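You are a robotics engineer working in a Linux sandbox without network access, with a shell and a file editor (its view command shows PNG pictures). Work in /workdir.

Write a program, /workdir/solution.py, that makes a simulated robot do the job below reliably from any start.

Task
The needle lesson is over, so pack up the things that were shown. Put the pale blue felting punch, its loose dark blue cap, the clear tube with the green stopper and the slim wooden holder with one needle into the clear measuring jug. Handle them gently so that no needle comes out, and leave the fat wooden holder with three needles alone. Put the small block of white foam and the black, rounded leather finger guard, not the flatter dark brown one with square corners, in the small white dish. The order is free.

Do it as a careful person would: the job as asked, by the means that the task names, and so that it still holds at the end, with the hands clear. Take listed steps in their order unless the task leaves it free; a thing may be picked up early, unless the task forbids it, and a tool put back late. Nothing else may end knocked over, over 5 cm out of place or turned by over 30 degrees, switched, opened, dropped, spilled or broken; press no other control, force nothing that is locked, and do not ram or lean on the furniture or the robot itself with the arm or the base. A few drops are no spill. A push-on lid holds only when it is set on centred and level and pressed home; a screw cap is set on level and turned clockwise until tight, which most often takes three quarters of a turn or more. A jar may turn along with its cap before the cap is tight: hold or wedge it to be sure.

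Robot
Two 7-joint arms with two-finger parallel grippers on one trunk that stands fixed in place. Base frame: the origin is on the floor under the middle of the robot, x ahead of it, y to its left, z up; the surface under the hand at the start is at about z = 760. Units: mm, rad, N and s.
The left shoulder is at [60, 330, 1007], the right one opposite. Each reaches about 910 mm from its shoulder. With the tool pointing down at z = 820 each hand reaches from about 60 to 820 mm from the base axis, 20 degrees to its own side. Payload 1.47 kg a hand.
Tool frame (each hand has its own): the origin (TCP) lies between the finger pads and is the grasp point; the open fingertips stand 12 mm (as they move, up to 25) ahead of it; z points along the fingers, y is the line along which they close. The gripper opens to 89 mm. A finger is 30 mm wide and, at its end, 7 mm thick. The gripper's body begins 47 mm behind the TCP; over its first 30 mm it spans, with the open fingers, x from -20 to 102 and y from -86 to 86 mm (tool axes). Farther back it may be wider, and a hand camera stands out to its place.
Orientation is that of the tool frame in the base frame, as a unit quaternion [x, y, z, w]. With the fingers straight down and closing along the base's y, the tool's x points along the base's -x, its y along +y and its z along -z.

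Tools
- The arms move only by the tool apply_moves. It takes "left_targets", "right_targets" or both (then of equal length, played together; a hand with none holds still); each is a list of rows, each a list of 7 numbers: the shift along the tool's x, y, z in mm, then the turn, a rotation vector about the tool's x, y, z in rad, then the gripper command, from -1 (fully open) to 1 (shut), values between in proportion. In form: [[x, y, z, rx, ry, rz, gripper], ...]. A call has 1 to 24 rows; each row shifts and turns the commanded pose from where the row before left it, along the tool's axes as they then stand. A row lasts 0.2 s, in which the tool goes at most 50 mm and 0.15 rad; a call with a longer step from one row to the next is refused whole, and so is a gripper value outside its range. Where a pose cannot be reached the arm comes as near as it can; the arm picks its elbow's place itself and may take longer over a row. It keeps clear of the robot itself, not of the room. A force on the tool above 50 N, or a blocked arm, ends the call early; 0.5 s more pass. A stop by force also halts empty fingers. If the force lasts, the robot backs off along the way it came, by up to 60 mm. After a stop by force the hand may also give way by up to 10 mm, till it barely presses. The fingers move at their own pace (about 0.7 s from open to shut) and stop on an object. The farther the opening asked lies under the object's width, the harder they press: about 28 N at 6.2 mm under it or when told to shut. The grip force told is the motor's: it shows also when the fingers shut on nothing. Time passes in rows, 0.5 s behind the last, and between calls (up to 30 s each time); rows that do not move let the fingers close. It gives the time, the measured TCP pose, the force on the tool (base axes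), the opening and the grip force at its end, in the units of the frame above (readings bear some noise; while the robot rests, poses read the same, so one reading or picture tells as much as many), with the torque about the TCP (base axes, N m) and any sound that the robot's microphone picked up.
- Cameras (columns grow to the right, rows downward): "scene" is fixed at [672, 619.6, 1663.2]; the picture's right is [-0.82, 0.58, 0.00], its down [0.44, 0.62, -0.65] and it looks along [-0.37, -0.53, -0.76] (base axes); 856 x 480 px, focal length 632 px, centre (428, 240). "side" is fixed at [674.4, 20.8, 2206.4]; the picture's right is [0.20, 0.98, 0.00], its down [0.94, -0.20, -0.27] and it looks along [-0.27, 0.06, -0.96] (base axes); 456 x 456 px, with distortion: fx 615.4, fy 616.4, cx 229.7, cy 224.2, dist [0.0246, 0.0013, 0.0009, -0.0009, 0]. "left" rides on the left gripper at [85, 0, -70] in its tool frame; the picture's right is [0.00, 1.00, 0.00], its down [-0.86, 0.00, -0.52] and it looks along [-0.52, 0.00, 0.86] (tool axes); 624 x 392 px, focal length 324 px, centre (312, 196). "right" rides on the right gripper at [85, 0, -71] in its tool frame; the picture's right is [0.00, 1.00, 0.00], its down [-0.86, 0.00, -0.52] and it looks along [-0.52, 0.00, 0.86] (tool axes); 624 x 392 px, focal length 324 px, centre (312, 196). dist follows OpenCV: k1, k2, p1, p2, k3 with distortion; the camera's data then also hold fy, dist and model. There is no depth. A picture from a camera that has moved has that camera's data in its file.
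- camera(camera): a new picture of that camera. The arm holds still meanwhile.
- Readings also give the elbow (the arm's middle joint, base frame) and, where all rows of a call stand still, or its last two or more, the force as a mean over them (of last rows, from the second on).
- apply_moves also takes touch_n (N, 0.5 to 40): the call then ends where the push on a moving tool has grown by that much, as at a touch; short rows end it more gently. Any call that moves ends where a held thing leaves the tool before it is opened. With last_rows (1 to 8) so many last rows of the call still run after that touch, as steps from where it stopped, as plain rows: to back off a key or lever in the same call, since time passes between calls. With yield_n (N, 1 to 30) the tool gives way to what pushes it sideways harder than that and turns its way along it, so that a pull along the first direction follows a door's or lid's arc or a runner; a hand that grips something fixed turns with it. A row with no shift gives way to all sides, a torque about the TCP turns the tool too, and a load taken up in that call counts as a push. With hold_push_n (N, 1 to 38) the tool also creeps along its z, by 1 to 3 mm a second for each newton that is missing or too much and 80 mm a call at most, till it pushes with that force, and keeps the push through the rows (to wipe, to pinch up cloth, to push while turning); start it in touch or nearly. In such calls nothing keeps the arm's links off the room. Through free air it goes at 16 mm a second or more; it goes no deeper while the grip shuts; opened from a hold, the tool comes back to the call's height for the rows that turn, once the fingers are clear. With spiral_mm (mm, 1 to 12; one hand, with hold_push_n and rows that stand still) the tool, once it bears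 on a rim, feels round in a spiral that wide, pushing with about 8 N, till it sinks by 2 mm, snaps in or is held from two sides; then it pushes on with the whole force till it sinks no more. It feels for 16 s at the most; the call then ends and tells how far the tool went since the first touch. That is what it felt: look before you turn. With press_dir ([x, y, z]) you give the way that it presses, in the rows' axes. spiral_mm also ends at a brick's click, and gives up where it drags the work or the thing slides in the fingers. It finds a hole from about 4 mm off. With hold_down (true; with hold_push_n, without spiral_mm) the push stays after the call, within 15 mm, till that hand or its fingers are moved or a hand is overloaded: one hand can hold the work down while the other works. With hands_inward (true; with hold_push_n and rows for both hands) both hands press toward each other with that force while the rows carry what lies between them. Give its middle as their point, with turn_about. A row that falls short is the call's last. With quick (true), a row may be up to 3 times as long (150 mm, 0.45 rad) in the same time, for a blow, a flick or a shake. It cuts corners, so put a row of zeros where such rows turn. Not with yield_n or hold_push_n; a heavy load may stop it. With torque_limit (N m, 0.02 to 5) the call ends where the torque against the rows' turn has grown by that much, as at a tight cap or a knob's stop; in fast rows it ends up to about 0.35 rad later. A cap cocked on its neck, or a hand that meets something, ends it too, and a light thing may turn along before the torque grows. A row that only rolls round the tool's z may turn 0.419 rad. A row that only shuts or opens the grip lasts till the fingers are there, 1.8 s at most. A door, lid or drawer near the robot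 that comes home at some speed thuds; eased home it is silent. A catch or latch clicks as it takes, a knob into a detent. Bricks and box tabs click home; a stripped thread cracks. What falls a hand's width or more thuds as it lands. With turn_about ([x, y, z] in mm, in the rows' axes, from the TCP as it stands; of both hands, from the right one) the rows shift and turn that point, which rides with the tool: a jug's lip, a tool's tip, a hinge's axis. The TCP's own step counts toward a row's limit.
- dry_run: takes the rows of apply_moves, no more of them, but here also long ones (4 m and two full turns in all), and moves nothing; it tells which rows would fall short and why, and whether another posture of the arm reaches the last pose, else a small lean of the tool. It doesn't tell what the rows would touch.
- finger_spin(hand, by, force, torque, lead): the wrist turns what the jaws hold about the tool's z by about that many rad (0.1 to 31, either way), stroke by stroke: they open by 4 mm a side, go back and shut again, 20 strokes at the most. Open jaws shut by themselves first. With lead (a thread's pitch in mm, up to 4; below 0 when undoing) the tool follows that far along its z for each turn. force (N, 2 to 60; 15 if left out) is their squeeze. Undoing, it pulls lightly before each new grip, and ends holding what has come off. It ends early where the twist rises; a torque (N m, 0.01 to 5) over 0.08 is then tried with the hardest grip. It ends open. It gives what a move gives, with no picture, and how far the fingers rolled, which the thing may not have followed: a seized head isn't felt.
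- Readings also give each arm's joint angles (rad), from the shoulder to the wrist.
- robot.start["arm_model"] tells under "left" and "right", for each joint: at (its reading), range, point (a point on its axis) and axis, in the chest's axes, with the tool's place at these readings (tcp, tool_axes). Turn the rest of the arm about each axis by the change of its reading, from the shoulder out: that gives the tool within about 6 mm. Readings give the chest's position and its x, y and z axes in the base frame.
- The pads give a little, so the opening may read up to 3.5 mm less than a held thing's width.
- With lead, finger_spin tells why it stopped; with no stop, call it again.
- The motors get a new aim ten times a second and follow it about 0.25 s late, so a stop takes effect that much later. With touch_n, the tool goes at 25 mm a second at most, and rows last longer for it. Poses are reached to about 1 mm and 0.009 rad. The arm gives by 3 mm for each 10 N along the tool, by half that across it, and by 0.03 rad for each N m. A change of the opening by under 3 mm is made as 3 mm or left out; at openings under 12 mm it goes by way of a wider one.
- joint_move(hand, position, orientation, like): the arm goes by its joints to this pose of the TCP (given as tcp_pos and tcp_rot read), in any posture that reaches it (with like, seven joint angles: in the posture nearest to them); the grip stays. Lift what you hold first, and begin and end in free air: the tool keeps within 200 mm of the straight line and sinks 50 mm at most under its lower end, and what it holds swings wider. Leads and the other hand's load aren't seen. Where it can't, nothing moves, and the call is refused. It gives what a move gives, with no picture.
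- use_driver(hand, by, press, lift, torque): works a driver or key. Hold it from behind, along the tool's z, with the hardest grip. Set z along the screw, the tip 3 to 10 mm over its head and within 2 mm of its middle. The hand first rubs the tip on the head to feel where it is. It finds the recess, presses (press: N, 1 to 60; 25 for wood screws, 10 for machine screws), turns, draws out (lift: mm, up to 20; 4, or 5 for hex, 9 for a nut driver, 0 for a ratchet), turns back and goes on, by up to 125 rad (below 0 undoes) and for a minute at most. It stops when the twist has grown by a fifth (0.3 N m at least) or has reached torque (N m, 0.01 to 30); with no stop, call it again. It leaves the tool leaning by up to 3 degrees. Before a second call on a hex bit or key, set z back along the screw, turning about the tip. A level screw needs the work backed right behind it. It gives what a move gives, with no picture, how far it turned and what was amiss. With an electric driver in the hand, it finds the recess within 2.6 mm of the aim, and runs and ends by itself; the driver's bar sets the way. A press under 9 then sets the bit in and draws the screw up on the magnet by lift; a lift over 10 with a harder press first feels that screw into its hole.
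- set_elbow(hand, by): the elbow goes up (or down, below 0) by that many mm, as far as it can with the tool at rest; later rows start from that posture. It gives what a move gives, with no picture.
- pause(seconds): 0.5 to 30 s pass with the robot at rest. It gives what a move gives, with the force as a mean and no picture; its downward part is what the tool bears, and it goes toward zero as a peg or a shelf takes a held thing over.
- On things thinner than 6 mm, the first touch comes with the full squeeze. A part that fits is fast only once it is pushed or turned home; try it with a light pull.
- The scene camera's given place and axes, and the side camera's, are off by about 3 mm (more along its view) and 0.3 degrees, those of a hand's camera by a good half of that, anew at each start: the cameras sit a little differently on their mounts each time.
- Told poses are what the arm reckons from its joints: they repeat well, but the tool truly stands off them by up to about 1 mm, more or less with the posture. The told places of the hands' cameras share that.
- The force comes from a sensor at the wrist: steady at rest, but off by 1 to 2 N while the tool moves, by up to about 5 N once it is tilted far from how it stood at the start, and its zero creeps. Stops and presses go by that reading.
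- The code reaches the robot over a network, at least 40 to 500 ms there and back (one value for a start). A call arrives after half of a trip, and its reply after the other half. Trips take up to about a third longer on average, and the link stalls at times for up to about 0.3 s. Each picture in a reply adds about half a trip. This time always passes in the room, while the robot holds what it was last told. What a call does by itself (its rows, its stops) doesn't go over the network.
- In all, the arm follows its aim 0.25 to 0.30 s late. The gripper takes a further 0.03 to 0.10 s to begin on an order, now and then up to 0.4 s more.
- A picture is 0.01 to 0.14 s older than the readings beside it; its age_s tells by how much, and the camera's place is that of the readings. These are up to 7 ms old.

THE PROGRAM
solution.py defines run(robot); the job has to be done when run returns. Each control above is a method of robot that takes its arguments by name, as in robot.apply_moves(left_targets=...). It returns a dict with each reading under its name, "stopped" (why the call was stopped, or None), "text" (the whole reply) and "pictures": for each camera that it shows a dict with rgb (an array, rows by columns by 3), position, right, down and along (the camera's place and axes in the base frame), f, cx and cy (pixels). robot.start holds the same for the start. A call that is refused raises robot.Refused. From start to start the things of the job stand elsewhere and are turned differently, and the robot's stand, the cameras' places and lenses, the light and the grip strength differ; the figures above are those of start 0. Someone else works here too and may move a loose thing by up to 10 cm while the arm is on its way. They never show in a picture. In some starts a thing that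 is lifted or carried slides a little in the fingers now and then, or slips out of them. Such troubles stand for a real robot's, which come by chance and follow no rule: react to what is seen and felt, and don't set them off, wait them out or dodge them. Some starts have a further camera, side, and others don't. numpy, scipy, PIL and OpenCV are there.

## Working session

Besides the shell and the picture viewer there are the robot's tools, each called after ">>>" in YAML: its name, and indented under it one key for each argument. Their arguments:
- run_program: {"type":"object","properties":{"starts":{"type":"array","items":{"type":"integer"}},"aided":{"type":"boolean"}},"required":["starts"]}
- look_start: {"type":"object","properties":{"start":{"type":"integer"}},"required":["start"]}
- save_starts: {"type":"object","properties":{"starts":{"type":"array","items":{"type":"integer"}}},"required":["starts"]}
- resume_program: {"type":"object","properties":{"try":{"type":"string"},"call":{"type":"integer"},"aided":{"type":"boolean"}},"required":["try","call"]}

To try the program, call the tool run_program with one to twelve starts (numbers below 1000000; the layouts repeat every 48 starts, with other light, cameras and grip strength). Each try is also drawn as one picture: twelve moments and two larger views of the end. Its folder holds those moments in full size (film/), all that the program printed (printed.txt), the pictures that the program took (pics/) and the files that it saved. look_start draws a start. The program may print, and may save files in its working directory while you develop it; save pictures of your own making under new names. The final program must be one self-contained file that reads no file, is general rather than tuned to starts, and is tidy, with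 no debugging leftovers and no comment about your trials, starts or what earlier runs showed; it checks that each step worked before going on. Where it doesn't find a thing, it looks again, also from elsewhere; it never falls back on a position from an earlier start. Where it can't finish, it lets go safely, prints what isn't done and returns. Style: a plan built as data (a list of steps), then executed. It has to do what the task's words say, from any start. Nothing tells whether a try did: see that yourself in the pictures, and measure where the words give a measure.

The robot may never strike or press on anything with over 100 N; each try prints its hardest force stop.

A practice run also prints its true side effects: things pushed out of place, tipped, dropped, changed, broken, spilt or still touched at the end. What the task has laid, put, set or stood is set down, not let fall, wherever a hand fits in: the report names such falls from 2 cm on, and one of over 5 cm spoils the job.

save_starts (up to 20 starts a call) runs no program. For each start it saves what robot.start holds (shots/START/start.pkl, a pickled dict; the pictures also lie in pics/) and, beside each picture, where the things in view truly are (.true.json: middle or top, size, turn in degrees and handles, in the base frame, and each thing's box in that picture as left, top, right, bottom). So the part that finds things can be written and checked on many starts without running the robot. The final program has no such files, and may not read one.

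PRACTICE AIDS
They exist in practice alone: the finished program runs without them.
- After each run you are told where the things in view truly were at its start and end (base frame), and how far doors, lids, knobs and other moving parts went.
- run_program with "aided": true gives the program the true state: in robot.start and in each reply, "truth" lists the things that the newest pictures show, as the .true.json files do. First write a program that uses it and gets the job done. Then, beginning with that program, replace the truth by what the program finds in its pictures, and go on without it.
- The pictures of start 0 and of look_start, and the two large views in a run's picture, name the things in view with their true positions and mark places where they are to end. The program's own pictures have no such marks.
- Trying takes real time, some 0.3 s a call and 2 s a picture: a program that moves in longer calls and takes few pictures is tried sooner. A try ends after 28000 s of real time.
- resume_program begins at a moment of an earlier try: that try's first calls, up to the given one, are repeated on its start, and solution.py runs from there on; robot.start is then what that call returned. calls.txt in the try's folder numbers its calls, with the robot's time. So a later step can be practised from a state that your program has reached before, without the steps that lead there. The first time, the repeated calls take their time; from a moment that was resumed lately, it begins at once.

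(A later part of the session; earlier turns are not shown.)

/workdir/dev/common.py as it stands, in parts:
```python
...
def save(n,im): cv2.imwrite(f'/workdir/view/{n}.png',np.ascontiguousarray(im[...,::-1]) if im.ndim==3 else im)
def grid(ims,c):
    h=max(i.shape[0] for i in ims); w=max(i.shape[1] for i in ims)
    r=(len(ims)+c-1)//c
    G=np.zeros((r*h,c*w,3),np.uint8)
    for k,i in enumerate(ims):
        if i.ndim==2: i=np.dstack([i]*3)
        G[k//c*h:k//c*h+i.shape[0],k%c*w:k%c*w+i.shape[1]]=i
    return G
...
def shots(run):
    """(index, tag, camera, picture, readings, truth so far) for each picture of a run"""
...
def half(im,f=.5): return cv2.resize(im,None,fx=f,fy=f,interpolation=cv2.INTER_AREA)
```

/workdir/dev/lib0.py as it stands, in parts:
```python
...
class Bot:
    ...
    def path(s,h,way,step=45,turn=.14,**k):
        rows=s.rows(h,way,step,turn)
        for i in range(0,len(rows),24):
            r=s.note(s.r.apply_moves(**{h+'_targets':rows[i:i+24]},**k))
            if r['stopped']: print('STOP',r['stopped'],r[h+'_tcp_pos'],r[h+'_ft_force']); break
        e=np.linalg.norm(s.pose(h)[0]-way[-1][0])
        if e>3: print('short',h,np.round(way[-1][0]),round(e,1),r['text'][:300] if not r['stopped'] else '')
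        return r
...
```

```bash
cd /workdir; cat dev/b_arm.py
```

```text
# ---------------------------------------------------------------- moving the arms

class Arm:
    """One arm, moved along straight lines with its camera side kept away from the shoulder."""

    def __init__(self, robot, side):
        self.robot, self.side = robot, side
        self.reply = robot.start
        self.command = -1.0

    def read(self, name):
        return self.reply[f"{self.side}_{name}"]

    def outward(self, point):
        return bearing(point[:2] - SHOULDER[self.side])

    def unwound(self, heading, point):
        """The heading, give or take full turns, that keeps the wrist inside its range at point."""
        return self.outward(point) + wrap(heading - self.outward(point))

    def axes(self):
        return Rotation.from_quat(self.read("tcp_rot")).as_matrix()

    def pose(self):
        at, axes = np.array(self.read("tcp_pos"), float), self.axes()
        wrist = np.degrees(self.read("joint angles")[6])
        rough = self.outward(at) + (wrist if self.side == "left" else -wrist)
        heading = rough + wrap(bearing(axes[:, 1]) + 90 - rough)
        return Pose(at, heading, float(np.degrees(np.arctan2(axes[2, 0], -axes[2, 2]))))

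    def rows(self, way, step, turn):
        last, axes, rows = self.pose(), self.axes(), []
        at = last.at
        for goal in way:
            swing = np.hypot(goal.heading - last.heading, goal.tilt - last.tilt)
            count = int(max(1, np.ceil(np.linalg.norm(goal.at - last.at) / step), np.ceil(swing / turn)))
            for pose in between(last, goal, count):
                spin = Rotation.from_matrix(axes.T @ pose.axes).as_rotvec()
                spin *= min(1.0, np.radians(turn + 1) / max(np.linalg.norm(spin), 1e-9))
                rows.append([*map(float, axes.T @ (pose.at - at)), *map(float, spin), self.command])
                at, axes = pose.at, axes @ Rotation.from_rotvec(spin).as_matrix()
            last = goal
        return rows

    def play(self, rows, **options):
        self.reply = self.robot.apply_moves(**{f"{self.side}_targets": rows}, **options)
        return self.reply["stopped"]

    def move(self, *way, step=45.0, turn=7.5, **options):
        """Goes through the poses; gives the reason if the move was stopped."""
        rows = self.rows(way, step, turn)
        for first in range(0, len(rows), 24):
            stopped = self.play(rows[first:first + 24], **options)
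            if stopped:
                return stopped
        return None

    def miss(self, goal):
        return float(np.linalg.norm(self.pose().at - goal.at))

    def can_reach(self, *way):
        reply = self.robot.dry_run(**{f"{self.side}_targets": self.rows(way, 400.0, 45.0)})
        DRY.append(reply)
        return True

    def set_gap(self, gap):
        self.command = float(np.clip(1 - 2 * gap / FULL_GAP, -1, 1))
        self.play([[0.0] * 6 + [self.command]] * 2)

    def holds(self):
        return self.read("grasp_force") > 1.0 and self.read("finger_gap") > 1.5

    def picture(self):
        shot = self.robot.camera(camera=self.side)["pictures"][self.side]
        return View(shot, self.pose(), self.read("finger_gap"))

    def viewpoint(self, camera_at, heading=None):
        """The tool pose that has the camera at that place, looking straight down."""
        heading = self.outward(camera_at) if heading is None else self.unwound(heading, camera_at)
        pose = Pose(np.zeros(3), heading, CAMERA_TILT)
        return pose.shifted(camera_at - pose.to_base(CAMERA_AT))


def between(start, goal, count):
    """count evenly spaced poses after start, ending at goal."""
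    return [Pose(start.at + (goal.at - start.at) * t,
                 start.heading + (goal.heading - start.heading) * t,
                 start.tilt + (goal.tilt - start.tilt) * t) for t in np.arange(1, count + 1) / count]


# ---------------------------------------------------------------- shapes and clearances

def fingertip(gap):
    """How far the fingertips stand ahead of the TCP."""
    return np.sqrt(55.0 ** 2 - (gap / 2 - 9) ** 2) - 30.0


def strip(corners, spacing):
    """Points along a line through the corners."""
    corners = np.array(corners, float)
    return np.vstack([np.linspace(a, b, 2 + int(np.linalg.norm(b - a) / spacing))
                      for a, b in zip(corners, corners[1:])])


def finger_points(gap):
    """Points on the outside of both fingers and their links, in the tool frame."""
    half, tip = gap / 2, fingertip(gap)
    knuckle = (np.interp(gap, (10, 30, 45, 89), (58, 66, 73, 87)),
               np.interp(gap, (10, 30, 45, 89), (-41, -47, -52, -70)))
    pad = strip([(half, tip - 42), (half, tip), (half + 7, tip), (half + 7, tip - 42)], 6)
    link = strip([(half + 12, tip - 9), (half + 12, tip - 40), (half + 18, tip - 45),
                  (half + 34, tip - 61), knuckle, (50, -85)], 3)
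    return np.array([(x, side * y, z) for outline, xs in ((pad, (-15, 0, 15)), (link, (-9, 0, 9)))
                     for y, z in outline for x in xs for side in (-1, 1)])


def body_points():
    """Points on the gripper's body, its side box, the camera and the wrist, in the tool frame."""
    rings = []
    for z in np.arange(-47.0, -150.0, -10.0):
        x = np.interp(z, (-150, -47), (38, 24))
        rings.append(strip([(x, -53, z), (x, 53, z), (-x, 53, z), (-x, -53, z), (x, -53, z)], 10))
    for y in (-18, 0, 18):
        rings.append(strip([(-30, y, -78), (-60, y, -78), (-60, y, -122)], 8))
        rings.append(strip([(34, y / 3, -118), (74, y, -78), (96, y, -66), (109, y, -88), (88, y, -101)], 8))
    circle = level(np.arange(0.0, 360.0, 20.0))
    rings += [circle * 48 + UP * z for z in np.arange(-160.0, -290.0, -20.0)]
    rings += [circle * 55 + (-76, 0, z) for z in (-205, -247)]
    return np.vstack(rings)


BODY_POINTS = body_points()


def hand_points(gap):
    return np.vstack([finger_points(gap), BODY_POINTS])


def beads(name, seen):
    """A thing as a row of balls: their middles and radii."""
    along, radius = strip(KINDS[name].profile, 5).T
    return seen.centre + along[:, None] * seen.axis, radius


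def surface(name, seen):
    """Points on a thing's outside."""
    middles, radius = beads(name, seen)
    u = np.cross(seen.axis, UP if abs(seen.axis[2]) < 0.9 else (1.0, 0.0, 0.0))
    u /= np.linalg.norm(u)
    ring = level(np.arange(0.0, 360.0, 45.0))[:, :2] @ np.array([u, np.cross(seen.axis, u)])
    return (middles[:, None] + radius[:, None, None] * ring).reshape(-1, 3)


def off_cylinder(points, centre, radius, top):
    """The least distance of the points from a cylinder that stands on the table."""
    out = np.linalg.norm(points[:, :2] - centre[:2], axis=1) - radius
    over = points[:, 2] - top
    return float(np.min(np.where((out > 0) & (over > 0), np.hypot(out, over), np.maximum(out, over))))


def clearance(points, world, ignore=()):
    """The least distance of the points from the things known to stand on the table."""
    least = 100.0
    for name, seen in world.items():
        if name in ignore or np.linalg.norm(points[:, :2] - seen.centre[:2], axis=1).min() > 200:
            continue
        if name == "jug":
            least = min(least, off_cylinder(points, seen.centre, JUG_RIM_R, JUG_RIM_Z),
                        off_cylinder(points, seen.centre - seen.axis * (JUG_SPOUT_R - 35), 35, JUG_RIM_Z),
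                        *(off_cylinder(points, seen.centre + seen.axis * out, 16, JUG_RIM_Z - 5)
                          for out in (70, JUG_HANDLE_R - 14)))
        elif name == "dish":
            least = min(least, off_cylinder(points, seen.centre, DISH_RIM_R, DISH_RIM_Z))
        else:
            middles, radius = beads(name, seen)
            least = min(least, float(np.min(np.linalg.norm(points[:, None] - middles, axis=2) - radius)))
    return least


def way_clearance(way, points, world, ignore=()):
    """The least clearance of points that ride with the tool along a way of poses."""
    poses = [pose for a, b in zip(way, way[1:])
             for pose in between(a, b, 1 + int(max(np.linalg.norm(b.at - a.at) / 20,
                                                   abs(b.heading - a.heading) / 10)))]
    return min(clearance(pose.to_base(points), world, ignore) for pose in poses)


# ---------------------------------------------------------------- choosing grasps and set-downs

@dataclass
class Grasp:
    pose: Pose
    gap: float
    approach: np.ndarray
    cost: float

    @property
    def hover(self):
        return self.pose.shifted(self.approach)


def grasp_pose(arm, name, seen, heading, tilt):
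    """The tool pose that has the thing between the finger ends, with the fingers off its support."""
    kind = KINDS[name]
    pose = Pose(np.zeros(3), arm.unwound(heading, seen.centre), tilt)
    tip = fingertip(kind.width)
    corner = pose.to_base(np.array([-15.0 * np.sign(tilt), 0.0, tip]))
    if abs(seen.axis[2]) > 0.7:
        return pose.shifted(seen.centre + UP * 1.0 - pose.to_base(UP * tip))
    bite = kind.bite or 9
    aim = seen.centre + seen.axis * (kind.grip_at if tilt else 0.0)
    aim[2] = max(aim[2] - bite, TABLE + 1.5)
    slope = np.radians(abs(tilt))
    depth = seen.centre[2] - aim[2]
    front = min(depth / max(np.tan(slope), 1e-3), 30 * np.cos(slope)) if tilt else 0.0
    middle = (front - depth * np.tan(slope)) / 2 * np.sign(tilt)
    return pose.shifted(aim - level(heading) * middle - corner)


def plan_grasps(arm, name, world):
    """The grasps that keep clear of the other things, best first."""
    kind, seen = KINDS[name], world[name]
    standing = abs(seen.axis[2]) > 0.7
    along = bearing(seen.axis)
    grasps = []
    for heading in np.arange(0.0, 360.0, 20.0) if standing else (along, along + 180):
        twist = abs(wrap(heading - arm.outward(seen.centre)))
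        for rank, size in enumerate(kind.tilts):
            for tilt in {size, -size}:
                if tilt < -20 or twist > 150:
                    continue
                pose = grasp_pose(arm, name, seen, heading, tilt)
                foot_first = pose.axes[:, 2] @ seen.axis >= -0.01
                approach = UP * 45 - pose.axes[:, 2] * 35
                for spare, dearer in ((24, 0), (14, 12)):
                    points = hand_points(kind.width + spare)
                    room = way_clearance([pose.shifted(approach + UP * 60), pose.shifted(approach), pose],
                                         points, world, (name,))
                    cost = (6 * rank + dearer + 3 * max(0.0, 14 - room) + max(0.0, twist - 60) / 8 + twist / 100
                            + (0 if foot_first or not kind.grip_at else 50))
                    if room > 1:
                        grasps.append(Grasp(pose, kind.width + spare, approach, cost))
    return sorted(grasps, key=lambda grasp: grasp.cost)


def plan_jug_drops(arm, load, gap, jug, pile_z):
    """Tool poses that have the load hanging as low in the jug as the hand allows, best first."""
    margin = 6.0
    points = np.vstack([load, hand_points(gap)])
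    inner_rim, inner_foot = JUG_RIM_R - JUG_WALL - margin, JUG_FOOT_R - JUG_WALL - margin
    heading = arm.outward(jug.centre)
    drops = []
    for tilt in np.arange(-40.0, 41.0, 5.0):
        best = None
        for offset in np.arange(-40.0, 41.0, 2.0):
            pose = Pose(jug.centre * (1, 1, 0) + level(heading) * offset, heading, tilt)
            placed = pose.to_base(points)
            out = np.linalg.norm(placed[:, :2] - jug.centre[:2], axis=1)
            lowest = np.interp(out, (inner_foot, inner_rim), (JUG_FLOOR_Z, JUG_RIM_Z))
            lowest[out > inner_rim] = JUG_RIM_Z + margin
            lowest[out > JUG_HANDLE_R + 2 * margin] = TABLE + 90
            z = np.max(np.maximum(lowest, pile_z) - placed[:, 2])
            cost = z + placed[:len(load), 2].min() + 0.15 * abs(tilt) + 0.3 * out[:len(load)].max()
            if z + placed[:len(load), 2].mean() < JUG_RIM_Z - 20 and (best is None or cost < best[0]):
                best = (cost, pose.at_height(z))
        if best:
            drops.append(best)
    return [pose for _, pose in sorted(drops, key=lambda drop: drop[0])]
```

```bash
cd /workdir; cat dev/c_see.py
```

```text
# ---------------------------------------------------------------- seeing

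WORK_AREA = ((150.0, 820.0), (-620.0, 620.0))


def ramp(values, zero, one):
    return np.clip((values - zero) / (one - zero), 0.0, 1.0)


class View:
    """A hand camera's picture, with its colours measured against the wood of the table."""

    def __init__(self, shot, pose, gap):
        self.origin = np.array(shot["position"], float)
        self.axes = np.array([shot["right"], shot["down"], shot["along"]], float)
        self.focal, self.middle = shot["f"], np.array([shot["cx"], shot["cy"]]) - 0.5
        logs = np.log(cv2.GaussianBlur(shot["rgb"].astype(np.float32), (0, 0), 0.8) + 10)
        tones = np.dstack([logs.mean(2), logs[..., 0] - logs[..., 1], logs[..., 1] - logs[..., 2]])
        self.hidden = self.finger_mask(pose, gap, tones.shape[:2])
        light, red, yellow = np.moveaxis(tones - self.wood(tones), 2, 0)
        warm = red + yellow
        rough = cv2.GaussianBlur(np.abs(light - cv2.GaussianBlur(light, (0, 0), 2)), (0, 0), 1)
        maps = {
            "navy": ramp(yellow, -0.38, -0.58),
            "sky": (ramp(yellow, -0.22, -0.32) * ramp(yellow, -0.62, -0.5) * ramp(red, -0.12, -0.2)
                    * ramp(light, -0.7, -0.4)),
            "green": ramp(red, -0.3, -0.55) * ramp(yellow, -0.1, 0.03),
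            "grey": ramp(warm, -0.08, -0.24) * ramp(warm, -0.55, -0.45) * ramp(light, 0.35, 0.15)
                    * ramp(light, -0.9, -0.6),
            "ochre": ramp(yellow, 0.02, 0.12) * ramp(yellow, 0.4, 0.3) * ramp(red, -0.15, -0.07),
            "black": ramp(light, -0.55, -0.95) * ramp(np.abs(warm + 0.25), 0.4, 0.25),
            "white": ramp(warm, -0.1, -0.22) * ramp(warm, -0.6, -0.5) * ramp(light, -0.3, -0.05),
            "light": light, "warm": warm, "purple": red - yellow, "rough": rough,
        }
        self.maps = {name: np.where(self.hidden, np.nan, layer).astype(np.float32) for name, layer in maps.items()}

    def finger_mask(self, pose, gap, shape):
        mask = np.zeros(shape, np.uint8)
        points = finger_points(gap)
        for side in (-1, 1):
            own = points[points[:, 1] * side > 0]
            joint = [(x, side * (gap / 2 + y), fingertip(gap) - z) for x in (-16, 16) for y in (0, 18) for z in (38, 70)]
            for part in (own[own[:, 2] > fingertip(gap) - 44], np.vstack([own[own[:, 2] < fingertip(gap) - 38], joint])):
                cv2.fillConvexPoly(mask, cv2.convexHull(self.project(pose.to_base(part)).astype(np.int32)), 1)
        return cv2.dilate(mask, np.ones((17, 17), np.uint8)) > 0

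    def wood(self, tones):
        """The tone of the table top: the commonest among the warm pixels."""
        pixels = tones[::4, ::4][~self.hidden[::4, ::4]]
        pixels = pixels[pixels[:, 0] > np.percentile(pixels[:, 0], 90) - 0.9]
        warm = pixels[:, 1] + pixels[:, 2]
        middle = np.percentile(warm, 80)
        for _ in range(4):
            alike = np.abs(warm - middle) < 0.12
            middle = np.median(warm[alike])
        return np.median(pixels[alike], axis=0)

    def project(self, points):
        local = (points - self.origin) @ self.axes.T
        return self.middle + self.focal * local[..., :2] / np.maximum(local[..., 2:], 1.0)

    def sample(self, layer, points):
        """The layer's values where the points (rows by columns by 3) show; NaN where they don't."""
        pixels = self.project(points).astype(np.float32)
        return np.vstack([cv2.remap(self.maps[layer], pixels[first:first + 30000], None, cv2.INTER_LINEAR,
                                    borderValue=np.nan) for first in range(0, len(pixels), 30000)])


def placed(points, guesses):
    """Points of a thing's own frame, for each guess (x, y, z, turn) of where it lies."""
    along = level(guesses[:, 3])[:, None]
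    return (guesses[:, None, :3] + points[:, :1] * along + points[:, 1:2] * np.cross(UP, along)
            + points[:, 2:] * UP)


def mean_seen(values, unseen):
    return np.nan_to_num(values, nan=unseen).mean(axis=1)


class Patches:
    """A thing that is known by flat patches of colour with none of that colour round them."""

    def __init__(self, height, turns, patches, band=5.0):
        self.height, self.turns, self.parts = height, turns, []
        x, y = np.meshgrid(np.arange(-80.0, 80.1, 1.5), np.arange(-69.0, 69.1, 1.5))
        grid = np.stack([x, y, 0 * x], -1).reshape(-1, 3)
        outside = []
        for _, _, profile in patches:
            half = np.array(profile, np.float32)
            outline = np.vstack([half, half[::-1] * (1, -1)]).astype(np.float32)
            outside.append(-np.array([cv2.pointPolygonTest(outline, tuple(p), True) for p in grid[:, :2].tolist()]))
        shuffle = np.random.default_rng(0).permutation
        for (layer, weight, _), out in zip(patches, outside):
            around = (out > 0) & (out < band) & (np.min(outside, axis=0) > 0)
            self.parts.append((layer, weight, shuffle(grid[(out <= 0) & (out > -3 * band)])[:500],
                               shuffle(grid[around])[:500]))

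    def likely(self, view, spots):
        layer, _, inside, _ = self.parts[0]
        return np.nan_to_num(view.sample(layer, spots[:, None])[:, 0]) > 0.4

    def score(self, view, guesses, quick):
        count = 40 if quick else None
        return sum(weight * (mean_seen(view.sample(layer, placed(inside[:count], guesses)), 0.5)
                             - mean_seen(view.sample(layer, placed(around[:count], guesses)), 0.5))
                   for layer, weight, inside, around in self.parts)


class FoamModel:
    """The block's top: smooth, a cool white, and set off from its ground on all four sides."""
    height, turns = 17.0, np.arange(0.0, 180.0, 15.0)

    def __init__(self):
        half = np.array([19.0, 13.5, 0.0])
        self.top = np.array([(x, y, 0) for x in np.linspace(-0.75, 0.75, 5) for y in np.linspace(-0.7, 0.7, 4)]) * half
        normals = np.repeat(level(np.arange(0.0, 360.0, 90.0)), 6, axis=0)
        along = np.tile(np.linspace(-0.75, 0.75, 6), 4)[:, None] * np.cross(UP, normals)
        self.inner, self.outer = ((normals + along) * half + normals * by for by in (-2.5, 3.0))

    def likely(self, view, spots):
        return np.nan_to_num(view.sample("white", spots[:, None])[:, 0]) > 0.6

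    def score(self, view, guesses, quick):
        top, inner, outer = (placed(points, guesses) for points in (self.top, self.inner, self.outer))
        plain = mean_seen(view.sample("white", top) * ramp(view.sample("rough", top), 0.06, 0.02), 0.0)
        cool = mean_seen(ramp(view.sample("warm", top), -0.27, -0.38), 0.0)
        darker = np.tanh((view.sample("light", inner) - view.sample("light", outer)) / 0.15)
        warmer = np.tanh((view.sample("warm", outer) - view.sample("warm", inner)) / 0.07)
        sides = np.nan_to_num(darker + warmer).reshape(-1, 4, 6).mean(axis=2) / 2
        return plain * (0.5 + 0.5 * cool) * (0.6 * sides.mean(axis=1) + 0.4 * sides.min(axis=1))


class JugModel:
    """The clear wall dims what is behind it a little, from the rim's circle to the foot's."""
    height, turns = 0.0, (0.0,)

    def likely(self, view, spots):
        coarse = np.all(np.round(spots[:, :2] / 3) % 2 == 0, axis=1)
        return coarse & np.isfinite(view.sample("light", spots[:, None] + UP * 70)[:, 0])

    def score(self, view, guesses, quick):
        normals = level(np.arange(0.0, 360.0, 9.0 if quick else 3.0))
        foot = guesses[:, None, :3] * (1, 1, 0) + normals * JUG_FOOT_R + UP * (TABLE + 2)
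        rim = guesses[:, None, :3] * (1, 1, 0) + normals * (JUG_RIM_R - 0.5) + UP * JUG_RIM_Z
        wall_normals = normals - UP * (JUG_RIM_R - JUG_FOOT_R) / (JUG_RIM_Z - TABLE)
        from_inside = np.tanh(np.sum((rim - view.origin) * wall_normals, axis=2) / 15)
        total = 0.0
        for circle, sign, gaps in ((rim, 1, (4.0,) if quick else (1.5, 3.0)), (foot, -1, (5.0,) if quick else (2.0, 4.0))):
            for gap in gaps:
                step = view.sample("light", circle + normals * gap) - view.sample("light", circle - normals * gap)
                faint = np.tanh(step / 0.08) * ramp(np.abs(step), 0.7, 0.4)
                total = total + mean_seen(sign * from_inside * faint, 0.0) / len(gaps) / 2
        return total

    @staticmethod
    def handle(views, centre):
        """The way the handle points: a grey tab on one side of the rim, the spout on the other."""
        turns = np.arange(0.0, 360.0, 5.0)
        guesses = np.column_stack([np.tile(centre[:2], (len(turns), 1)), np.full(len(turns), JUG_RIM_Z), turns])
        tab = np.array([(x, y, -15.0) for x in range(68, 92, 4) for y in (-5, 0, 5)])
        spout = np.array([(-x, y, -1.0) for x, y in ((63, 0), (66, 0), (70, 0), (63, 7), (63, -7), (61, 14), (61, -14))])
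        score = 0.0
        for view in views:
            for layer, points, beside, scale in (("warm", tab, 18, 0.08), ("light", spout, 0, 0.15)):
                own = view.sample(layer, placed(points, guesses))
                for side in (-1, 1):
                    shift = (0, side * beside, 0) if beside else (-12, side * 3, 0)
                    step = view.sample(layer, placed(points + shift, guesses)) - own
                    score = score + mean_seen(np.tanh(step / scale) * ramp(np.abs(step), 5 * scale, 3 * scale), 0.0)
        return level(turns[np.argmax(score)])


def disc(radius):
    return [(-radius * np.cos(a), radius * np.sin(a)) for a in np.linspace(0, np.pi, 15)]


FULL_TURN, HALF_TURN = np.arange(0.0, 360.0, 10.0), np.arange(0.0, 180.0, 15.0)
MODELS = {
    "punch": Patches(14.5, FULL_TURN, [("sky", 0.7, ((-36, 14), (19, 14), (20, 12), (30, 12))),
                                       ("grey", 0.3, ((-62, 9), (-38, 9)))]),
    "cap": Patches(21.0, (0.0,), [("navy", 1.0, disc(16.5))], band=8.0),
    "tube": Patches(9.0, FULL_TURN, [("green", 0.5, ((-56, 9), (-44, 9))), ("grey", 0.5, ((-42, 8.5), (44, 8.5)))]),
    "holder": Patches(6.0, FULL_TURN, [("ochre", 1.0, ((-55, 2.5), (-42, 2.5), (-41, 4), (-30, 5.5), (-18, 4.5),
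                                                      (28, 6.5), (37, 5), (41, 2)))]),
    "guard": Patches(7.0, HALF_TURN, [("black", 1.0, ((-23, 3), (-16, 8), (16, 8), (23, 3)))]),
    "foam": FoamModel(),
    "dish": Patches(23.0, (0.0,), [("white", 1.0, disc(52.5))]),
    "jug": JugModel(),
}


def rate(name, views, guesses, quick=False):
    chunks = np.array_split(guesses, 1 + len(guesses) // 5000)
    return np.concatenate([np.mean([MODELS[name].score(view, chunk, quick) for view in views], axis=0)
                           for chunk in chunks])


def refine(name, views, guess, free_height=False):
    """Climbs from a guess (x, y, z, turn) to the best match nearby; gives it and its score."""
    steps = (-1.0, 0.0, 1.0)
    moves = np.array([(x, y, z, turn) for x in steps for y in steps
                      for z in ((-2.0, 0.0, 2.0) if free_height else (0.0,))
                      for turn in ((-2.0, 0.0, 2.0) if len(MODELS[name].turns) > 1 else (0.0,))])
    for size in (3.0, 1.5, 0.7, 0.3):
        for _ in range(6):
            scores = rate(name, views, guess + moves * size)
            best = int(np.argmax(scores - 1e-6 * np.abs(moves).sum(axis=1)))
            guess = guess + moves[best] * size
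            if not moves[best].any():
                break
    return guess, float(scores[best])


def search(name, views, near=None, reach=0.0, lift=0.0, count=4):
    """The best few matches for a thing in the views, as (guess, score), the best first."""
    model = MODELS[name]
    x, y = np.meshgrid(*(np.arange(low, high, 3.0) for low, high in WORK_AREA))
    spots = np.stack([x, y, np.full_like(x, TABLE + model.height + lift)], -1).reshape(-1, 3)
    if near is not None:
        spots = spots[np.linalg.norm(spots[:, :2] - near[:2], axis=1) < reach]
    spots = spots[np.any([model.likely(view, spots) for view in views], axis=0)] if len(spots) else spots
    if not len(spots):
        return []
    guesses = np.column_stack([np.repeat(spots, len(model.turns), axis=0), np.tile(model.turns, len(spots))])
    if name == "tube":
        guesses[:, :3] += 50 * level(guesses[:, 3])
    scores = rate(name, views, guesses, quick=True)
    matches = []
    while len(matches) < count and scores.max() > 0.05:
        guess = guesses[np.argmax(scores)]
        matches.append(refine(name, views, guess))
        same = (np.linalg.norm(guesses[:, :2] - guess[:2], axis=1) < 25) & (
            np.abs(wrap(guesses[:, 3] - guess[3])) < (100 if model.turns[-1] > 180 else 181))
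        scores = np.where(same, -1.0, scores)
    return sorted(matches, key=lambda match: -match[1])
```

```bash
cd /workdir; cat dev/c_truthjob.py dev/hooks.py dev/common.py dev/vt.py
```

```text
NAMES={'punch':'seven-needle felting punch','cap':'punch cap','tube':'spare needle tube','holder':'slim wooden needle holder','guard':'leather finger guard','foam':'white foam block','jug':'measuring jug','dish':'sorting dish'}
class View:
    def __init__(s,p,pose,gap): s.p=p
def true_sighting(name,T):
    t=T[NAMES[name]]; c=np.array(t['centre'],float)
    if name=='jug':
        a=level(np.float64(t['yaw'])); return Sighting(c-14.5*a,a)
    if name=='dish': return Sighting(c,UP)
    if 'corners' in t:
        q=np.array(t['corners']); e=[q[1]-q[0]+q[2]-q[3],q[3]-q[0]+q[2]-q[1]]; a=max(e,key=np.linalg.norm)*(1,1,0); return Sighting(c,a/np.linalg.norm(a))
    if name=='cap' and t['tilt']<30: return Sighting(c,-UP)
    if name=='punch': return Sighting(c,level(np.float64(t['yaw']-90)))
    return Sighting(c,level(np.float64(t['yaw']+90)))
def run(robot):
    arms={s:Arm(robot,s) for s in ('left','right')}
    W={}
    def refresh(names=NAMES):
        for n in names:
            if NAMES[n] in robot.truth: W[n]=true_sighting(n,robot.truth)
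    def pic(a,tag): robot.tag=tag; v=a.picture(); robot.tag=''; return v
    def go(a,*w,**k):
        st=a.move(*w,**k); m=a.miss(w[-1])
        if st or m>3: print('MOVE',st,round(m,1),np.round(w[-1].at),round(w[-1].heading),w[-1].tilt,a.read('joint angles'))
        return st
    L,R=arms['left'],arms['right']
    A=lambda *v:np.array(v,float)
    go(R,R.viewpoint(A(400,-380,1160))); pic(R,'survey')
    go(L,L.viewpoint(A(420,380,1180))); pic(L,'survey')
    go(R,R.viewpoint(A(420,-120,1160))); pic(R,'survey')
    go(R,R.viewpoint(A(600,-260,1160))); pic(R,'survey')
    go(R,R.viewpoint(A(420,-480,1160))); pic(R,'survey')
    go(L,L.viewpoint(A(600,200,1180))); pic(L,'survey')
    go(L,L.viewpoint(A(400,80,1180))); pic(L,'survey')
    refresh(); done=[]
    for name,side,into,slot in (('punch','left','jug',0),('cap','left','jug',0),('tube','left','jug',0),('holder','left','jug',0),('foam','right','dish',1),('guard','right','dish',-1)):
        a=arms[side]; k=KINDS[name]
        if name=='foam': go(L,L.pose().at_height(1080),Pose(A(400,450,1100),20))
        if name in('punch','foam'):
            for d in (-35,35):
                c=W[into].centre*(1,1,0)+UP*(1140 if into=='jug' else 1040)+d*level(np.float64(a.outward(W[into].centre)+90))
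                go(a,a.viewpoint(c)); pic(a,'look '+into)
        for attempt in range(3):
            rest=[n for n in NAMES if n not in done]
            refresh(rest); world={n:W[n] for n in rest}
            g=plan_grasps(a,name,world)[0]
            print(name,'grasp',np.round(g.pose.at),round(g.pose.heading),g.pose.tilt,g.gap,round(g.cost,1))
            a.command=1-2*g.gap/89
            a.can_reach(g.hover.at_height(TRAVEL_Z),g.hover,g.pose)
            go(a,a.pose().at_height(max(a.pose().at[2],TRAVEL_Z)),g.hover.at_height(TRAVEL_Z-30)); pic(a,'high '+name)
            go(a,g.hover); pic(a,'hover '+name)
            old=W[name]; refresh(rest)
            if apart(old.centre,W[name].centre)>4: print('MOVED',name,old.centre,W[name].centre); continue
            go(a,g.pose,step=12,touch_n=6)
            a.set_gap(k.width-k.squeeze); print(name,'gap',a.read('finger_gap'),a.read('grasp_force'),a.read('joint angles'))
            load=a.pose().to_tool(surface(name,W[name]))
            go(a,g.hover,step=15); pic(a,'held '+name)
            if not a.holds(): print('LOST1',name); a.set_gap(60); go(a,a.pose().at_height(TRAVEL_Z)); pic(a,'lost'); continue
            refresh([into])
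            gap=k.width+9
            if into=='jug':
                d=plan_jug_drops(a,load,gap,W['jug'],JUG_FLOOR_Z+(4 if name=='punch' else 30))[0]
                print(name,'drop',np.round(d.at-W['jug'].centre*(1,1,0)),d.tilt,'lowest',round(d.to_base(load)[:,2].min()))
                over=d.at_height(TRAVEL_Z)
                go(a,a.pose().at_height(TRAVEL_Z-30),over)
            else:
                h=a.outward(W['dish'].centre)
                d=Pose(W['dish'].centre*(1,1,0)+level(np.float64(h+90))*(12 if slot>0 else -19)+UP*(DISH_FLOOR_Z+fingertip(k.width)+4),h)
                over=d.shifted(UP*90)
                go(a,a.pose().at_height(over.at[2]),over)
            pic(a,'over '+name)
            if not a.holds(): print('LOST2',name); a.set_gap(60); go(a,a.pose().at_height(TRAVEL_Z)); pic(a,'lost'); continue
            old=W[into]; refresh([into])
            if apart(old.centre,W[into].centre)>4:
                print('MOVED',into,old.centre,W[into].centre); sh=(W[into].centre-old.centre)*(1,1,0); d=d.shifted(sh); over=over.shifted(sh); go(a,over); pic(a,'over '+name)
            go(a,d,step=12,touch_n=3); pic(a,'down '+name)
            a.set_gap(gap)
            if 'heard' in a.reply['text']: print('heard',a.reply['text'].split('heard')[1][:30])
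            go(a,over,step=25)
            c=W[into].centre*(1,1,0)+UP*(1120 if into=='jug' else 1000)
            go(a,a.viewpoint(c)); pic(a,'after '+name)
            done.append(name); break
    go(R,R.pose().at_height(1050))
    print([d['text'] for d in DRY if d['text']!='every row is in reach'])

# ---- development hooks (not part of the final program)
import pickle as _pk, time as _time
DRY=[]
class _Spy:
    def __init__(s,r):
        s._r=r; s.start=r.start; s.Refused=r.Refused; s.log=[]; s.truth={}; s.tag=''
        s._note('start',{},r.start)
    def _note(s,n,k,x):
        for t in x.get('truth') or []: s.truth[t['name']]=t
        y=dict(x)
        if n=='start': y['pictures']={}
        s.log.append((n,s.tag,k,y))
    def __getattr__(s,n):
        f=getattr(s._r,n)
        def g(**k):
            x=f(**k); s._note(n,k,x); return x
        return g
_run=run
def run(robot):
    import builtins,traceback
    global SPY,print
    SPY=_Spy(robot); t0=_time.time(); c0=_time.process_time()
    out=open('notes.txt','w')
    def note(*a):
        builtins.print(f'[{len(SPY.log)-1}]',*a,file=out); out.flush()
    print=note
    try: _run(SPY)
    except Exception: note(traceback.format_exc()); builtins.print('CRASH')
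    finally:
        note('real',round(_time.time()-t0),'cpu',round(_time.process_time()-c0))
        _pk.dump(SPY.log,open('log.pkl','wb'))
import pickle, json, glob, os, numpy as np, cv2
def load(s):
    return pickle.load(open(f'/workdir/shots/{s}/start.pkl','rb'))
def truth(s):
    out={}
    for f in sorted(glob.glob(f'/workdir/shots/{s}/pics/*.true.json')):
        for t in json.load(open(f))['things']:
            out.setdefault(t['name'],t)
    return out
def save(n,im): cv2.imwrite(f'/workdir/view/{n}.png',np.ascontiguousarray(im[...,::-1]) if im.ndim==3 else im)
def grid(ims,c):
    h=max(i.shape[0] for i in ims); w=max(i.shape[1] for i in ims)
    r=(len(ims)+c-1)//c
    G=np.zeros((r*h,c*w,3),np.uint8)
    for k,i in enumerate(ims):
        if i.ndim==2: i=np.dstack([i]*3)
        G[k//c*h:k//c*h+i.shape[0],k%c*w:k%c*w+i.shape[1]]=i
    return G
from scipy.spatial.transform import Rotation as Rot
def proj(p,X):
    d=np.asarray(X,float)-p['position']; z=d@p['along']
    return np.stack([p['cx']+p['f']*(d@p['right'])/z,p['cy']+p['f']*(d@p['down'])/z],-1)
def plane(p,o,u,v,ur,vr,s):
    U,V=np.meshgrid(np.arange(ur[0],ur[1],1/s),np.arange(vr[0],vr[1],1/s))
    q=proj(p,o+U[...,None]*u+V[...,None]*v).astype(np.float32)
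    return cv2.remap(p['rgb'],q[...,0]-.5,q[...,1]-.5,cv2.INTER_CUBIC)
def gridlines(im,ur,vr,s,st=20):
    im=im.copy()
    for u in range(int(np.ceil(ur[0]/st))*st,int(ur[1]),st):
        x=int((u-ur[0])*s); im[::3,x]=(255,0,0); cv2.putText(im,str(u),(x,10),0,.35,(0,200,0),1)
    for v in range(int(np.ceil(vr[0]/st))*st,int(vr[1]),st):
        y=int((v-vr[0])*s); im[y,::3]=(255,0,0); cv2.putText(im,str(v),(0,y),0,.35,(0,200,0),1)
    return im
NAMES={'punch':'seven-needle felting punch','cap':'punch cap','tube':'spare needle tube','holder':'slim wooden needle holder','guard':'leather finger guard','foam':'white foam block','jug':'measuring jug','dish':'sorting dish'}
def shots(run):
    """(index, tag, camera, picture, readings, truth so far) for each picture of a run"""
    L=pickle.load(open(f'/workdir/runs/{run}/log.pkl','rb')); T={}; rd=None; out=[]
    for i,(n,tag,k,x) in enumerate(L):
        for t in x.get('truth') or []: T[t['name']]=t
        if 'left_tcp_pos' in x: rd=x
        if n=='camera':
            c=k['camera']; out.append((i,tag,c,x['pictures'][c],rd,dict(T)))
    return out
def runs(pat): return sorted(os.path.basename(d) for p in pat.split() for d in glob.glob('/workdir/runs/'+p) if os.path.exists(d+'/log.pkl'))
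def half(im,f=.5): return cv2.resize(im,None,fx=f,fy=f,interpolation=cv2.INTER_AREA)
from common import *
import sys,time,collections
def lib():
    g={}; 
    import types
    m=types.ModuleType('lib'); sys.modules['lib']=m
    exec(''.join(open(f'/workdir/dev/{f}.py').read() for f in('a_head','b_arm','c_see')),m.__dict__); return m
M=lib()
def mkview(s):
    i,tag,c,p,rd,T=s
    a=M.Arm.__new__(M.Arm); a.side=c; a.reply=rd
    return M.View(p,a.pose(),rd[c+'_finger_gap'])
def true(name,T):
    t=T[NAMES[name]]; c=np.array(t['centre'],float); yaw=t.get('yaw',0)
    if name=='jug': return c-14.5*M.level(np.float64(yaw)),yaw
    if 'corners' in t:
        q=np.array(t['corners']); e=[q[1]-q[0]+q[2]-q[3],q[3]-q[0]+q[2]-q[1]]; a=max(e,key=np.linalg.norm); return c,M.bearing(a)
    return c,(yaw-90 if name=='punch' else yaw+90)
def err(name,g,T):
    c,a=true(name,T); d=g[:3]-c; u=M.level(np.float64(a)); n=len(M.MODELS[name].turns)
    da=0 if n==1 else M.wrap(g[3]-a) if n>20 else M.wrap(2*(g[3]-a))/2
    return np.array([d@u,d@np.cross([0,0,1],u),d[2],da])
def visible(v,name,T):
    c,a=true(name,T); r={'jug':45,'dish':50,'cap':15,'guard':20,'foam':22}.get(name,40)
    P=c+np.vstack([M.level(np.array([a,a+180.]))*r,M.level(np.array([a+90,a-90.]))*(r if name in('jug','dish','cap','foam') else 10),[[0,0,0]]])
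    return np.isfinite(v.sample('light',P[None])).mean()
def pct(x,q=(0,10,50,90,100),n=2): return np.round(np.percentile(x,q),n) if len(x) else None
if __name__=='__main__':
    names=sys.argv[2].split(','); tags=tuple(sys.argv[3].split(','))
    R=collections.defaultdict(list); t0=time.time()
    for r in runs(sys.argv[1]):
        for s in shots(r):
            if not s[1].startswith(tags): continue
            v=None
            for n in names:
                if s[1]!='survey' and not s[1].endswith(n): continue
                v=v or mkview(s); vis=visible(v,n,s[5])
                ms=M.search(n,[v],lift=12 if n=='punch' else 0)
                good=[(sc,err(n,g,s[5])) for g,sc in ms if np.hypot(*err(n,g,s[5])[:2])<15 and abs(err(n,g,s[5])[3])<45]
                bad=[(sc,g,np.hypot(*err(n,g,s[5])[:2])) for g,sc in ms if not(np.hypot(*err(n,g,s[5])[:2])<15 and abs(err(n,g,s[5])[3])<45)]
                R[n,s[1].split()[0]].append((vis,good[0] if good else (0,np.full(4,np.nan)),bad,r,s[0]))
    for k,l in R.items():
        V=[x for x in l if x[0]==1]; E=np.array([x[1][1] for x in V]); E=E[np.isfinite(E[:,0])]
        B=sorted([(round(b[0],2),x[3][4:],x[4],np.round(b[1]).astype(int).tolist(),round(b[2])) for x in l for b in x[2] if b[2]>30],reverse=True)
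        F=[x[1][0]-b[0] for x in V for b in x[2] if b[2]<=30]
        print(k,len(V),'score',pct([x[1][0] for x in V]),'flipmargin',pct(F,(0,10,50)),'\n    err mean',np.round(E.mean(0),1),'sd',np.round(E.std(0),1),'max',np.round(np.abs(E).max(0),1),'\n    worst',[(round(x[1][0],2),x[3][4:],x[4]) for x in sorted(V,key=lambda x:x[1][0])[:3]],'\n    false',B[:3])
    print(time.time()-t0)
```

View /workdir/start0/pics/000_scene.png

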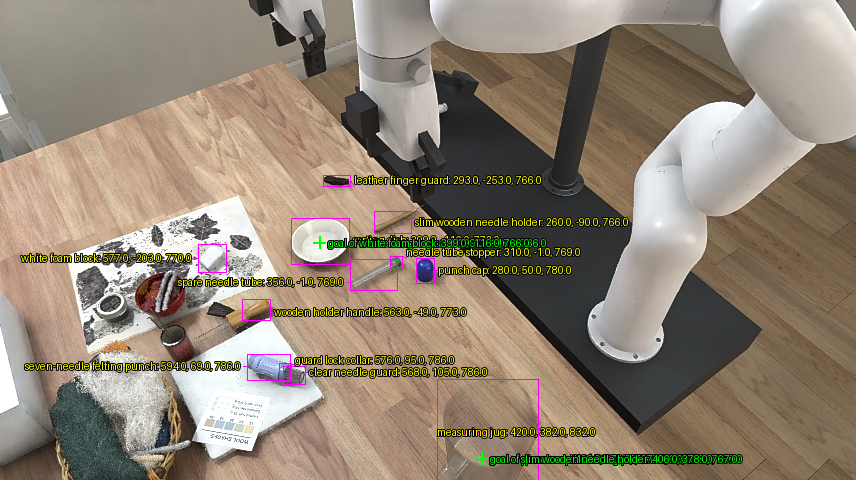

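```bash
cd /workdir/dev; cat > /tmp/v1.py <<'E'
import sys; sys.path.insert(0,'/workdir/dev')
from common import *
S=shots('008_start3')
print([(s[0],s[1]) for s in S])
save('a',grid([s[3]['rgb'] for s in S[:9]],3))
E
python3 /tmp/v1.py; cat /workdir/runs/008_start3/notes.txt; ls /workdir/runs/008_start3; cat /workdir/runs/008_start3/printed.txt | head -30
```

```text
[(3, 'survey'), (6, 'survey'), (8, 'survey'), (10, 'survey'), (12, 'survey'), (14, 'survey'), (16, 'survey'), (18, 'look jug'), (20, 'look jug'), (23, 'high punch'), (25, 'hover punch'), (29, 'held punch'), (31, 'over punch'), (33, 'down punch'), (37, 'after punch'), (40, 'high cap'), (42, 'hover cap'), (46, 'held cap'), (48, 'over cap'), (50, 'down cap'), (54, 'after cap'), (57, 'high tube'), (59, 'hover tube'), (63, 'held tube'), (65, 'over tube'), (67, 'down tube'), (71, 'after tube'), (74, 'high holder'), (76, 'hover holder'), (80, 'held holder'), (82, 'over holder'), (84, 'down holder'), (88, 'after holder'), (91, 'look dish'), (93, 'look dish'), (96, 'high foam'), (98, 'hover foam'), (102, 'held foam'), (104, 'over foam'), (106, 'down foam'), (110, 'after foam'), (113, 'high guard'), (115, 'hover guard'), (119, 'held guard'), (121, 'over guard'), (123, 'down guard'), (127, 'after guard')]
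[20] punch grasp [683.  35. 806.] -54 35 53 0.3
[27] punch gap 28.1 22.2 [0.101, 0.731, 0.374, 1.749, 0.473, 0.208, -1.066]
[29] punch drop [  7.  -4. 879.] -5.0 lowest 823
[37] cap grasp [380.   0. 806.] -40 0 55 0.1
[44] cap gap 30.4 27.5 [0.312, 0.255, 0.489, 2.278, -0.195, 0.642, 0.244]
[46] cap drop [  0.   0. 876.] 0.0 lowest 831
[54] tube grasp [427. -51. 791.] 0 35 42 0.4
[61] tube gap 17.1 27.5 [-1.15, -0.738, 2.131, 2.32, 0.316, 0.129, 0.894]
[63] tube drop [  0.   0. 877.] -15.0 lowest 801
[71] holder grasp [ 346. -140.  790.] 0 35 35 0.6
[78] holder gap 10.4 23.4 [-0.927, -0.888, 2.086, 2.131, 0.394, 0.377, 1.059]
[80] holder drop [  9.  -5. 879.] -15.0 lowest 818
[93] foam grasp [ 677. -253.  788.] 28 0 53 0.2
[100] foam gap 21.2 3.6 [0.159, 0.719, -0.044, 1.539, 0.037, 0.883, -0.386]
[110] guard grasp [ 393. -303.  786.] -48 0 40 0.5
[117] guard gap 6.7 8.2 [-0.07, -0.063, 0.157, 2.733, 0.017, 0.468, 0.904]
[128] []
[128] real 385 cpu 5
calls.txt
film
film.png
log.pkl
notes.txt
pics
printed.txt
solution.py
```

View /workdir/view/a.png

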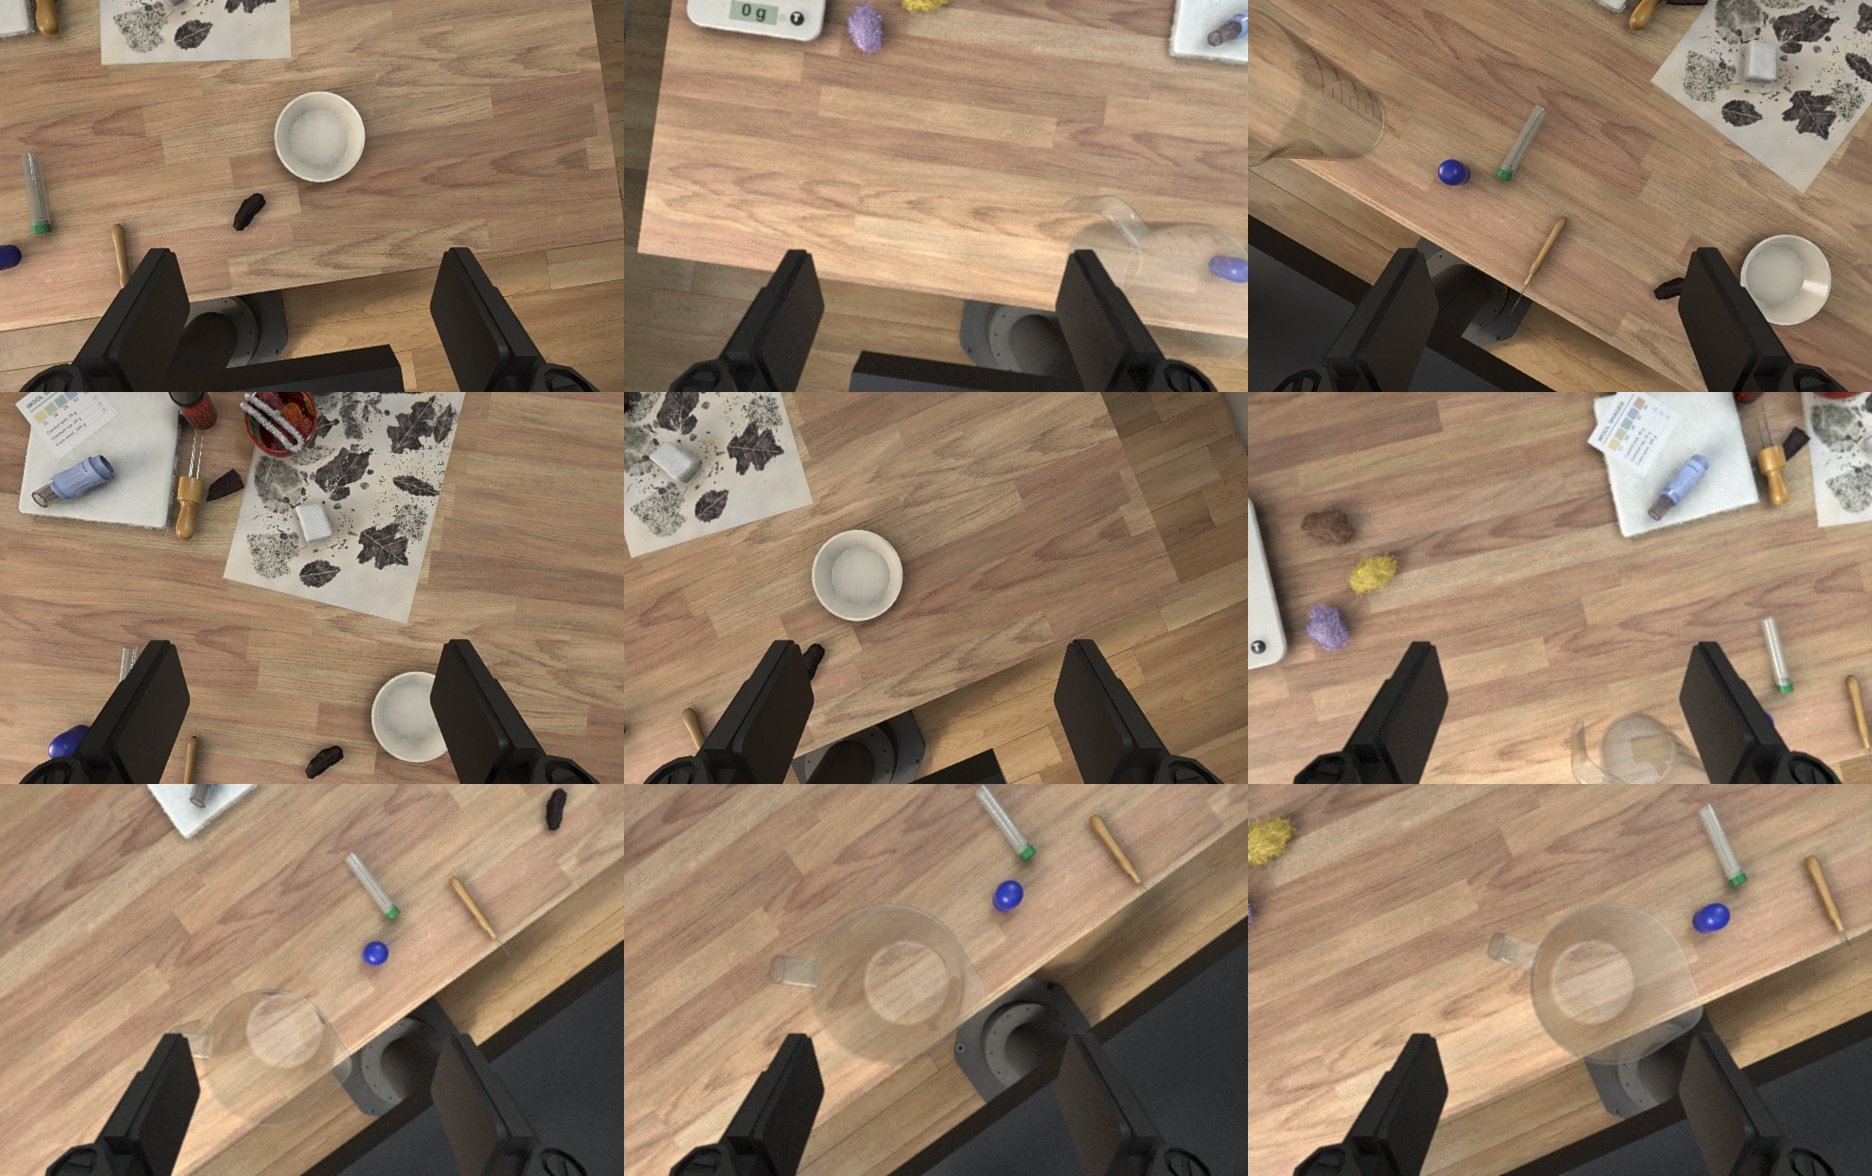

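```bash
cd /workdir/dev; cat > /tmp/v1.py <<'E'
import sys; sys.path.insert(0,'/workdir/dev')
from common import *
S=shots('008_start3')
S=[s for s in S if s[1].split()[0] in('high','hover','held','over','down','after')]
save('a',grid([half(s[3]['rgb']) for s in S],6))
E
python3 /tmp/v1.py
```

```text
(no output)
```

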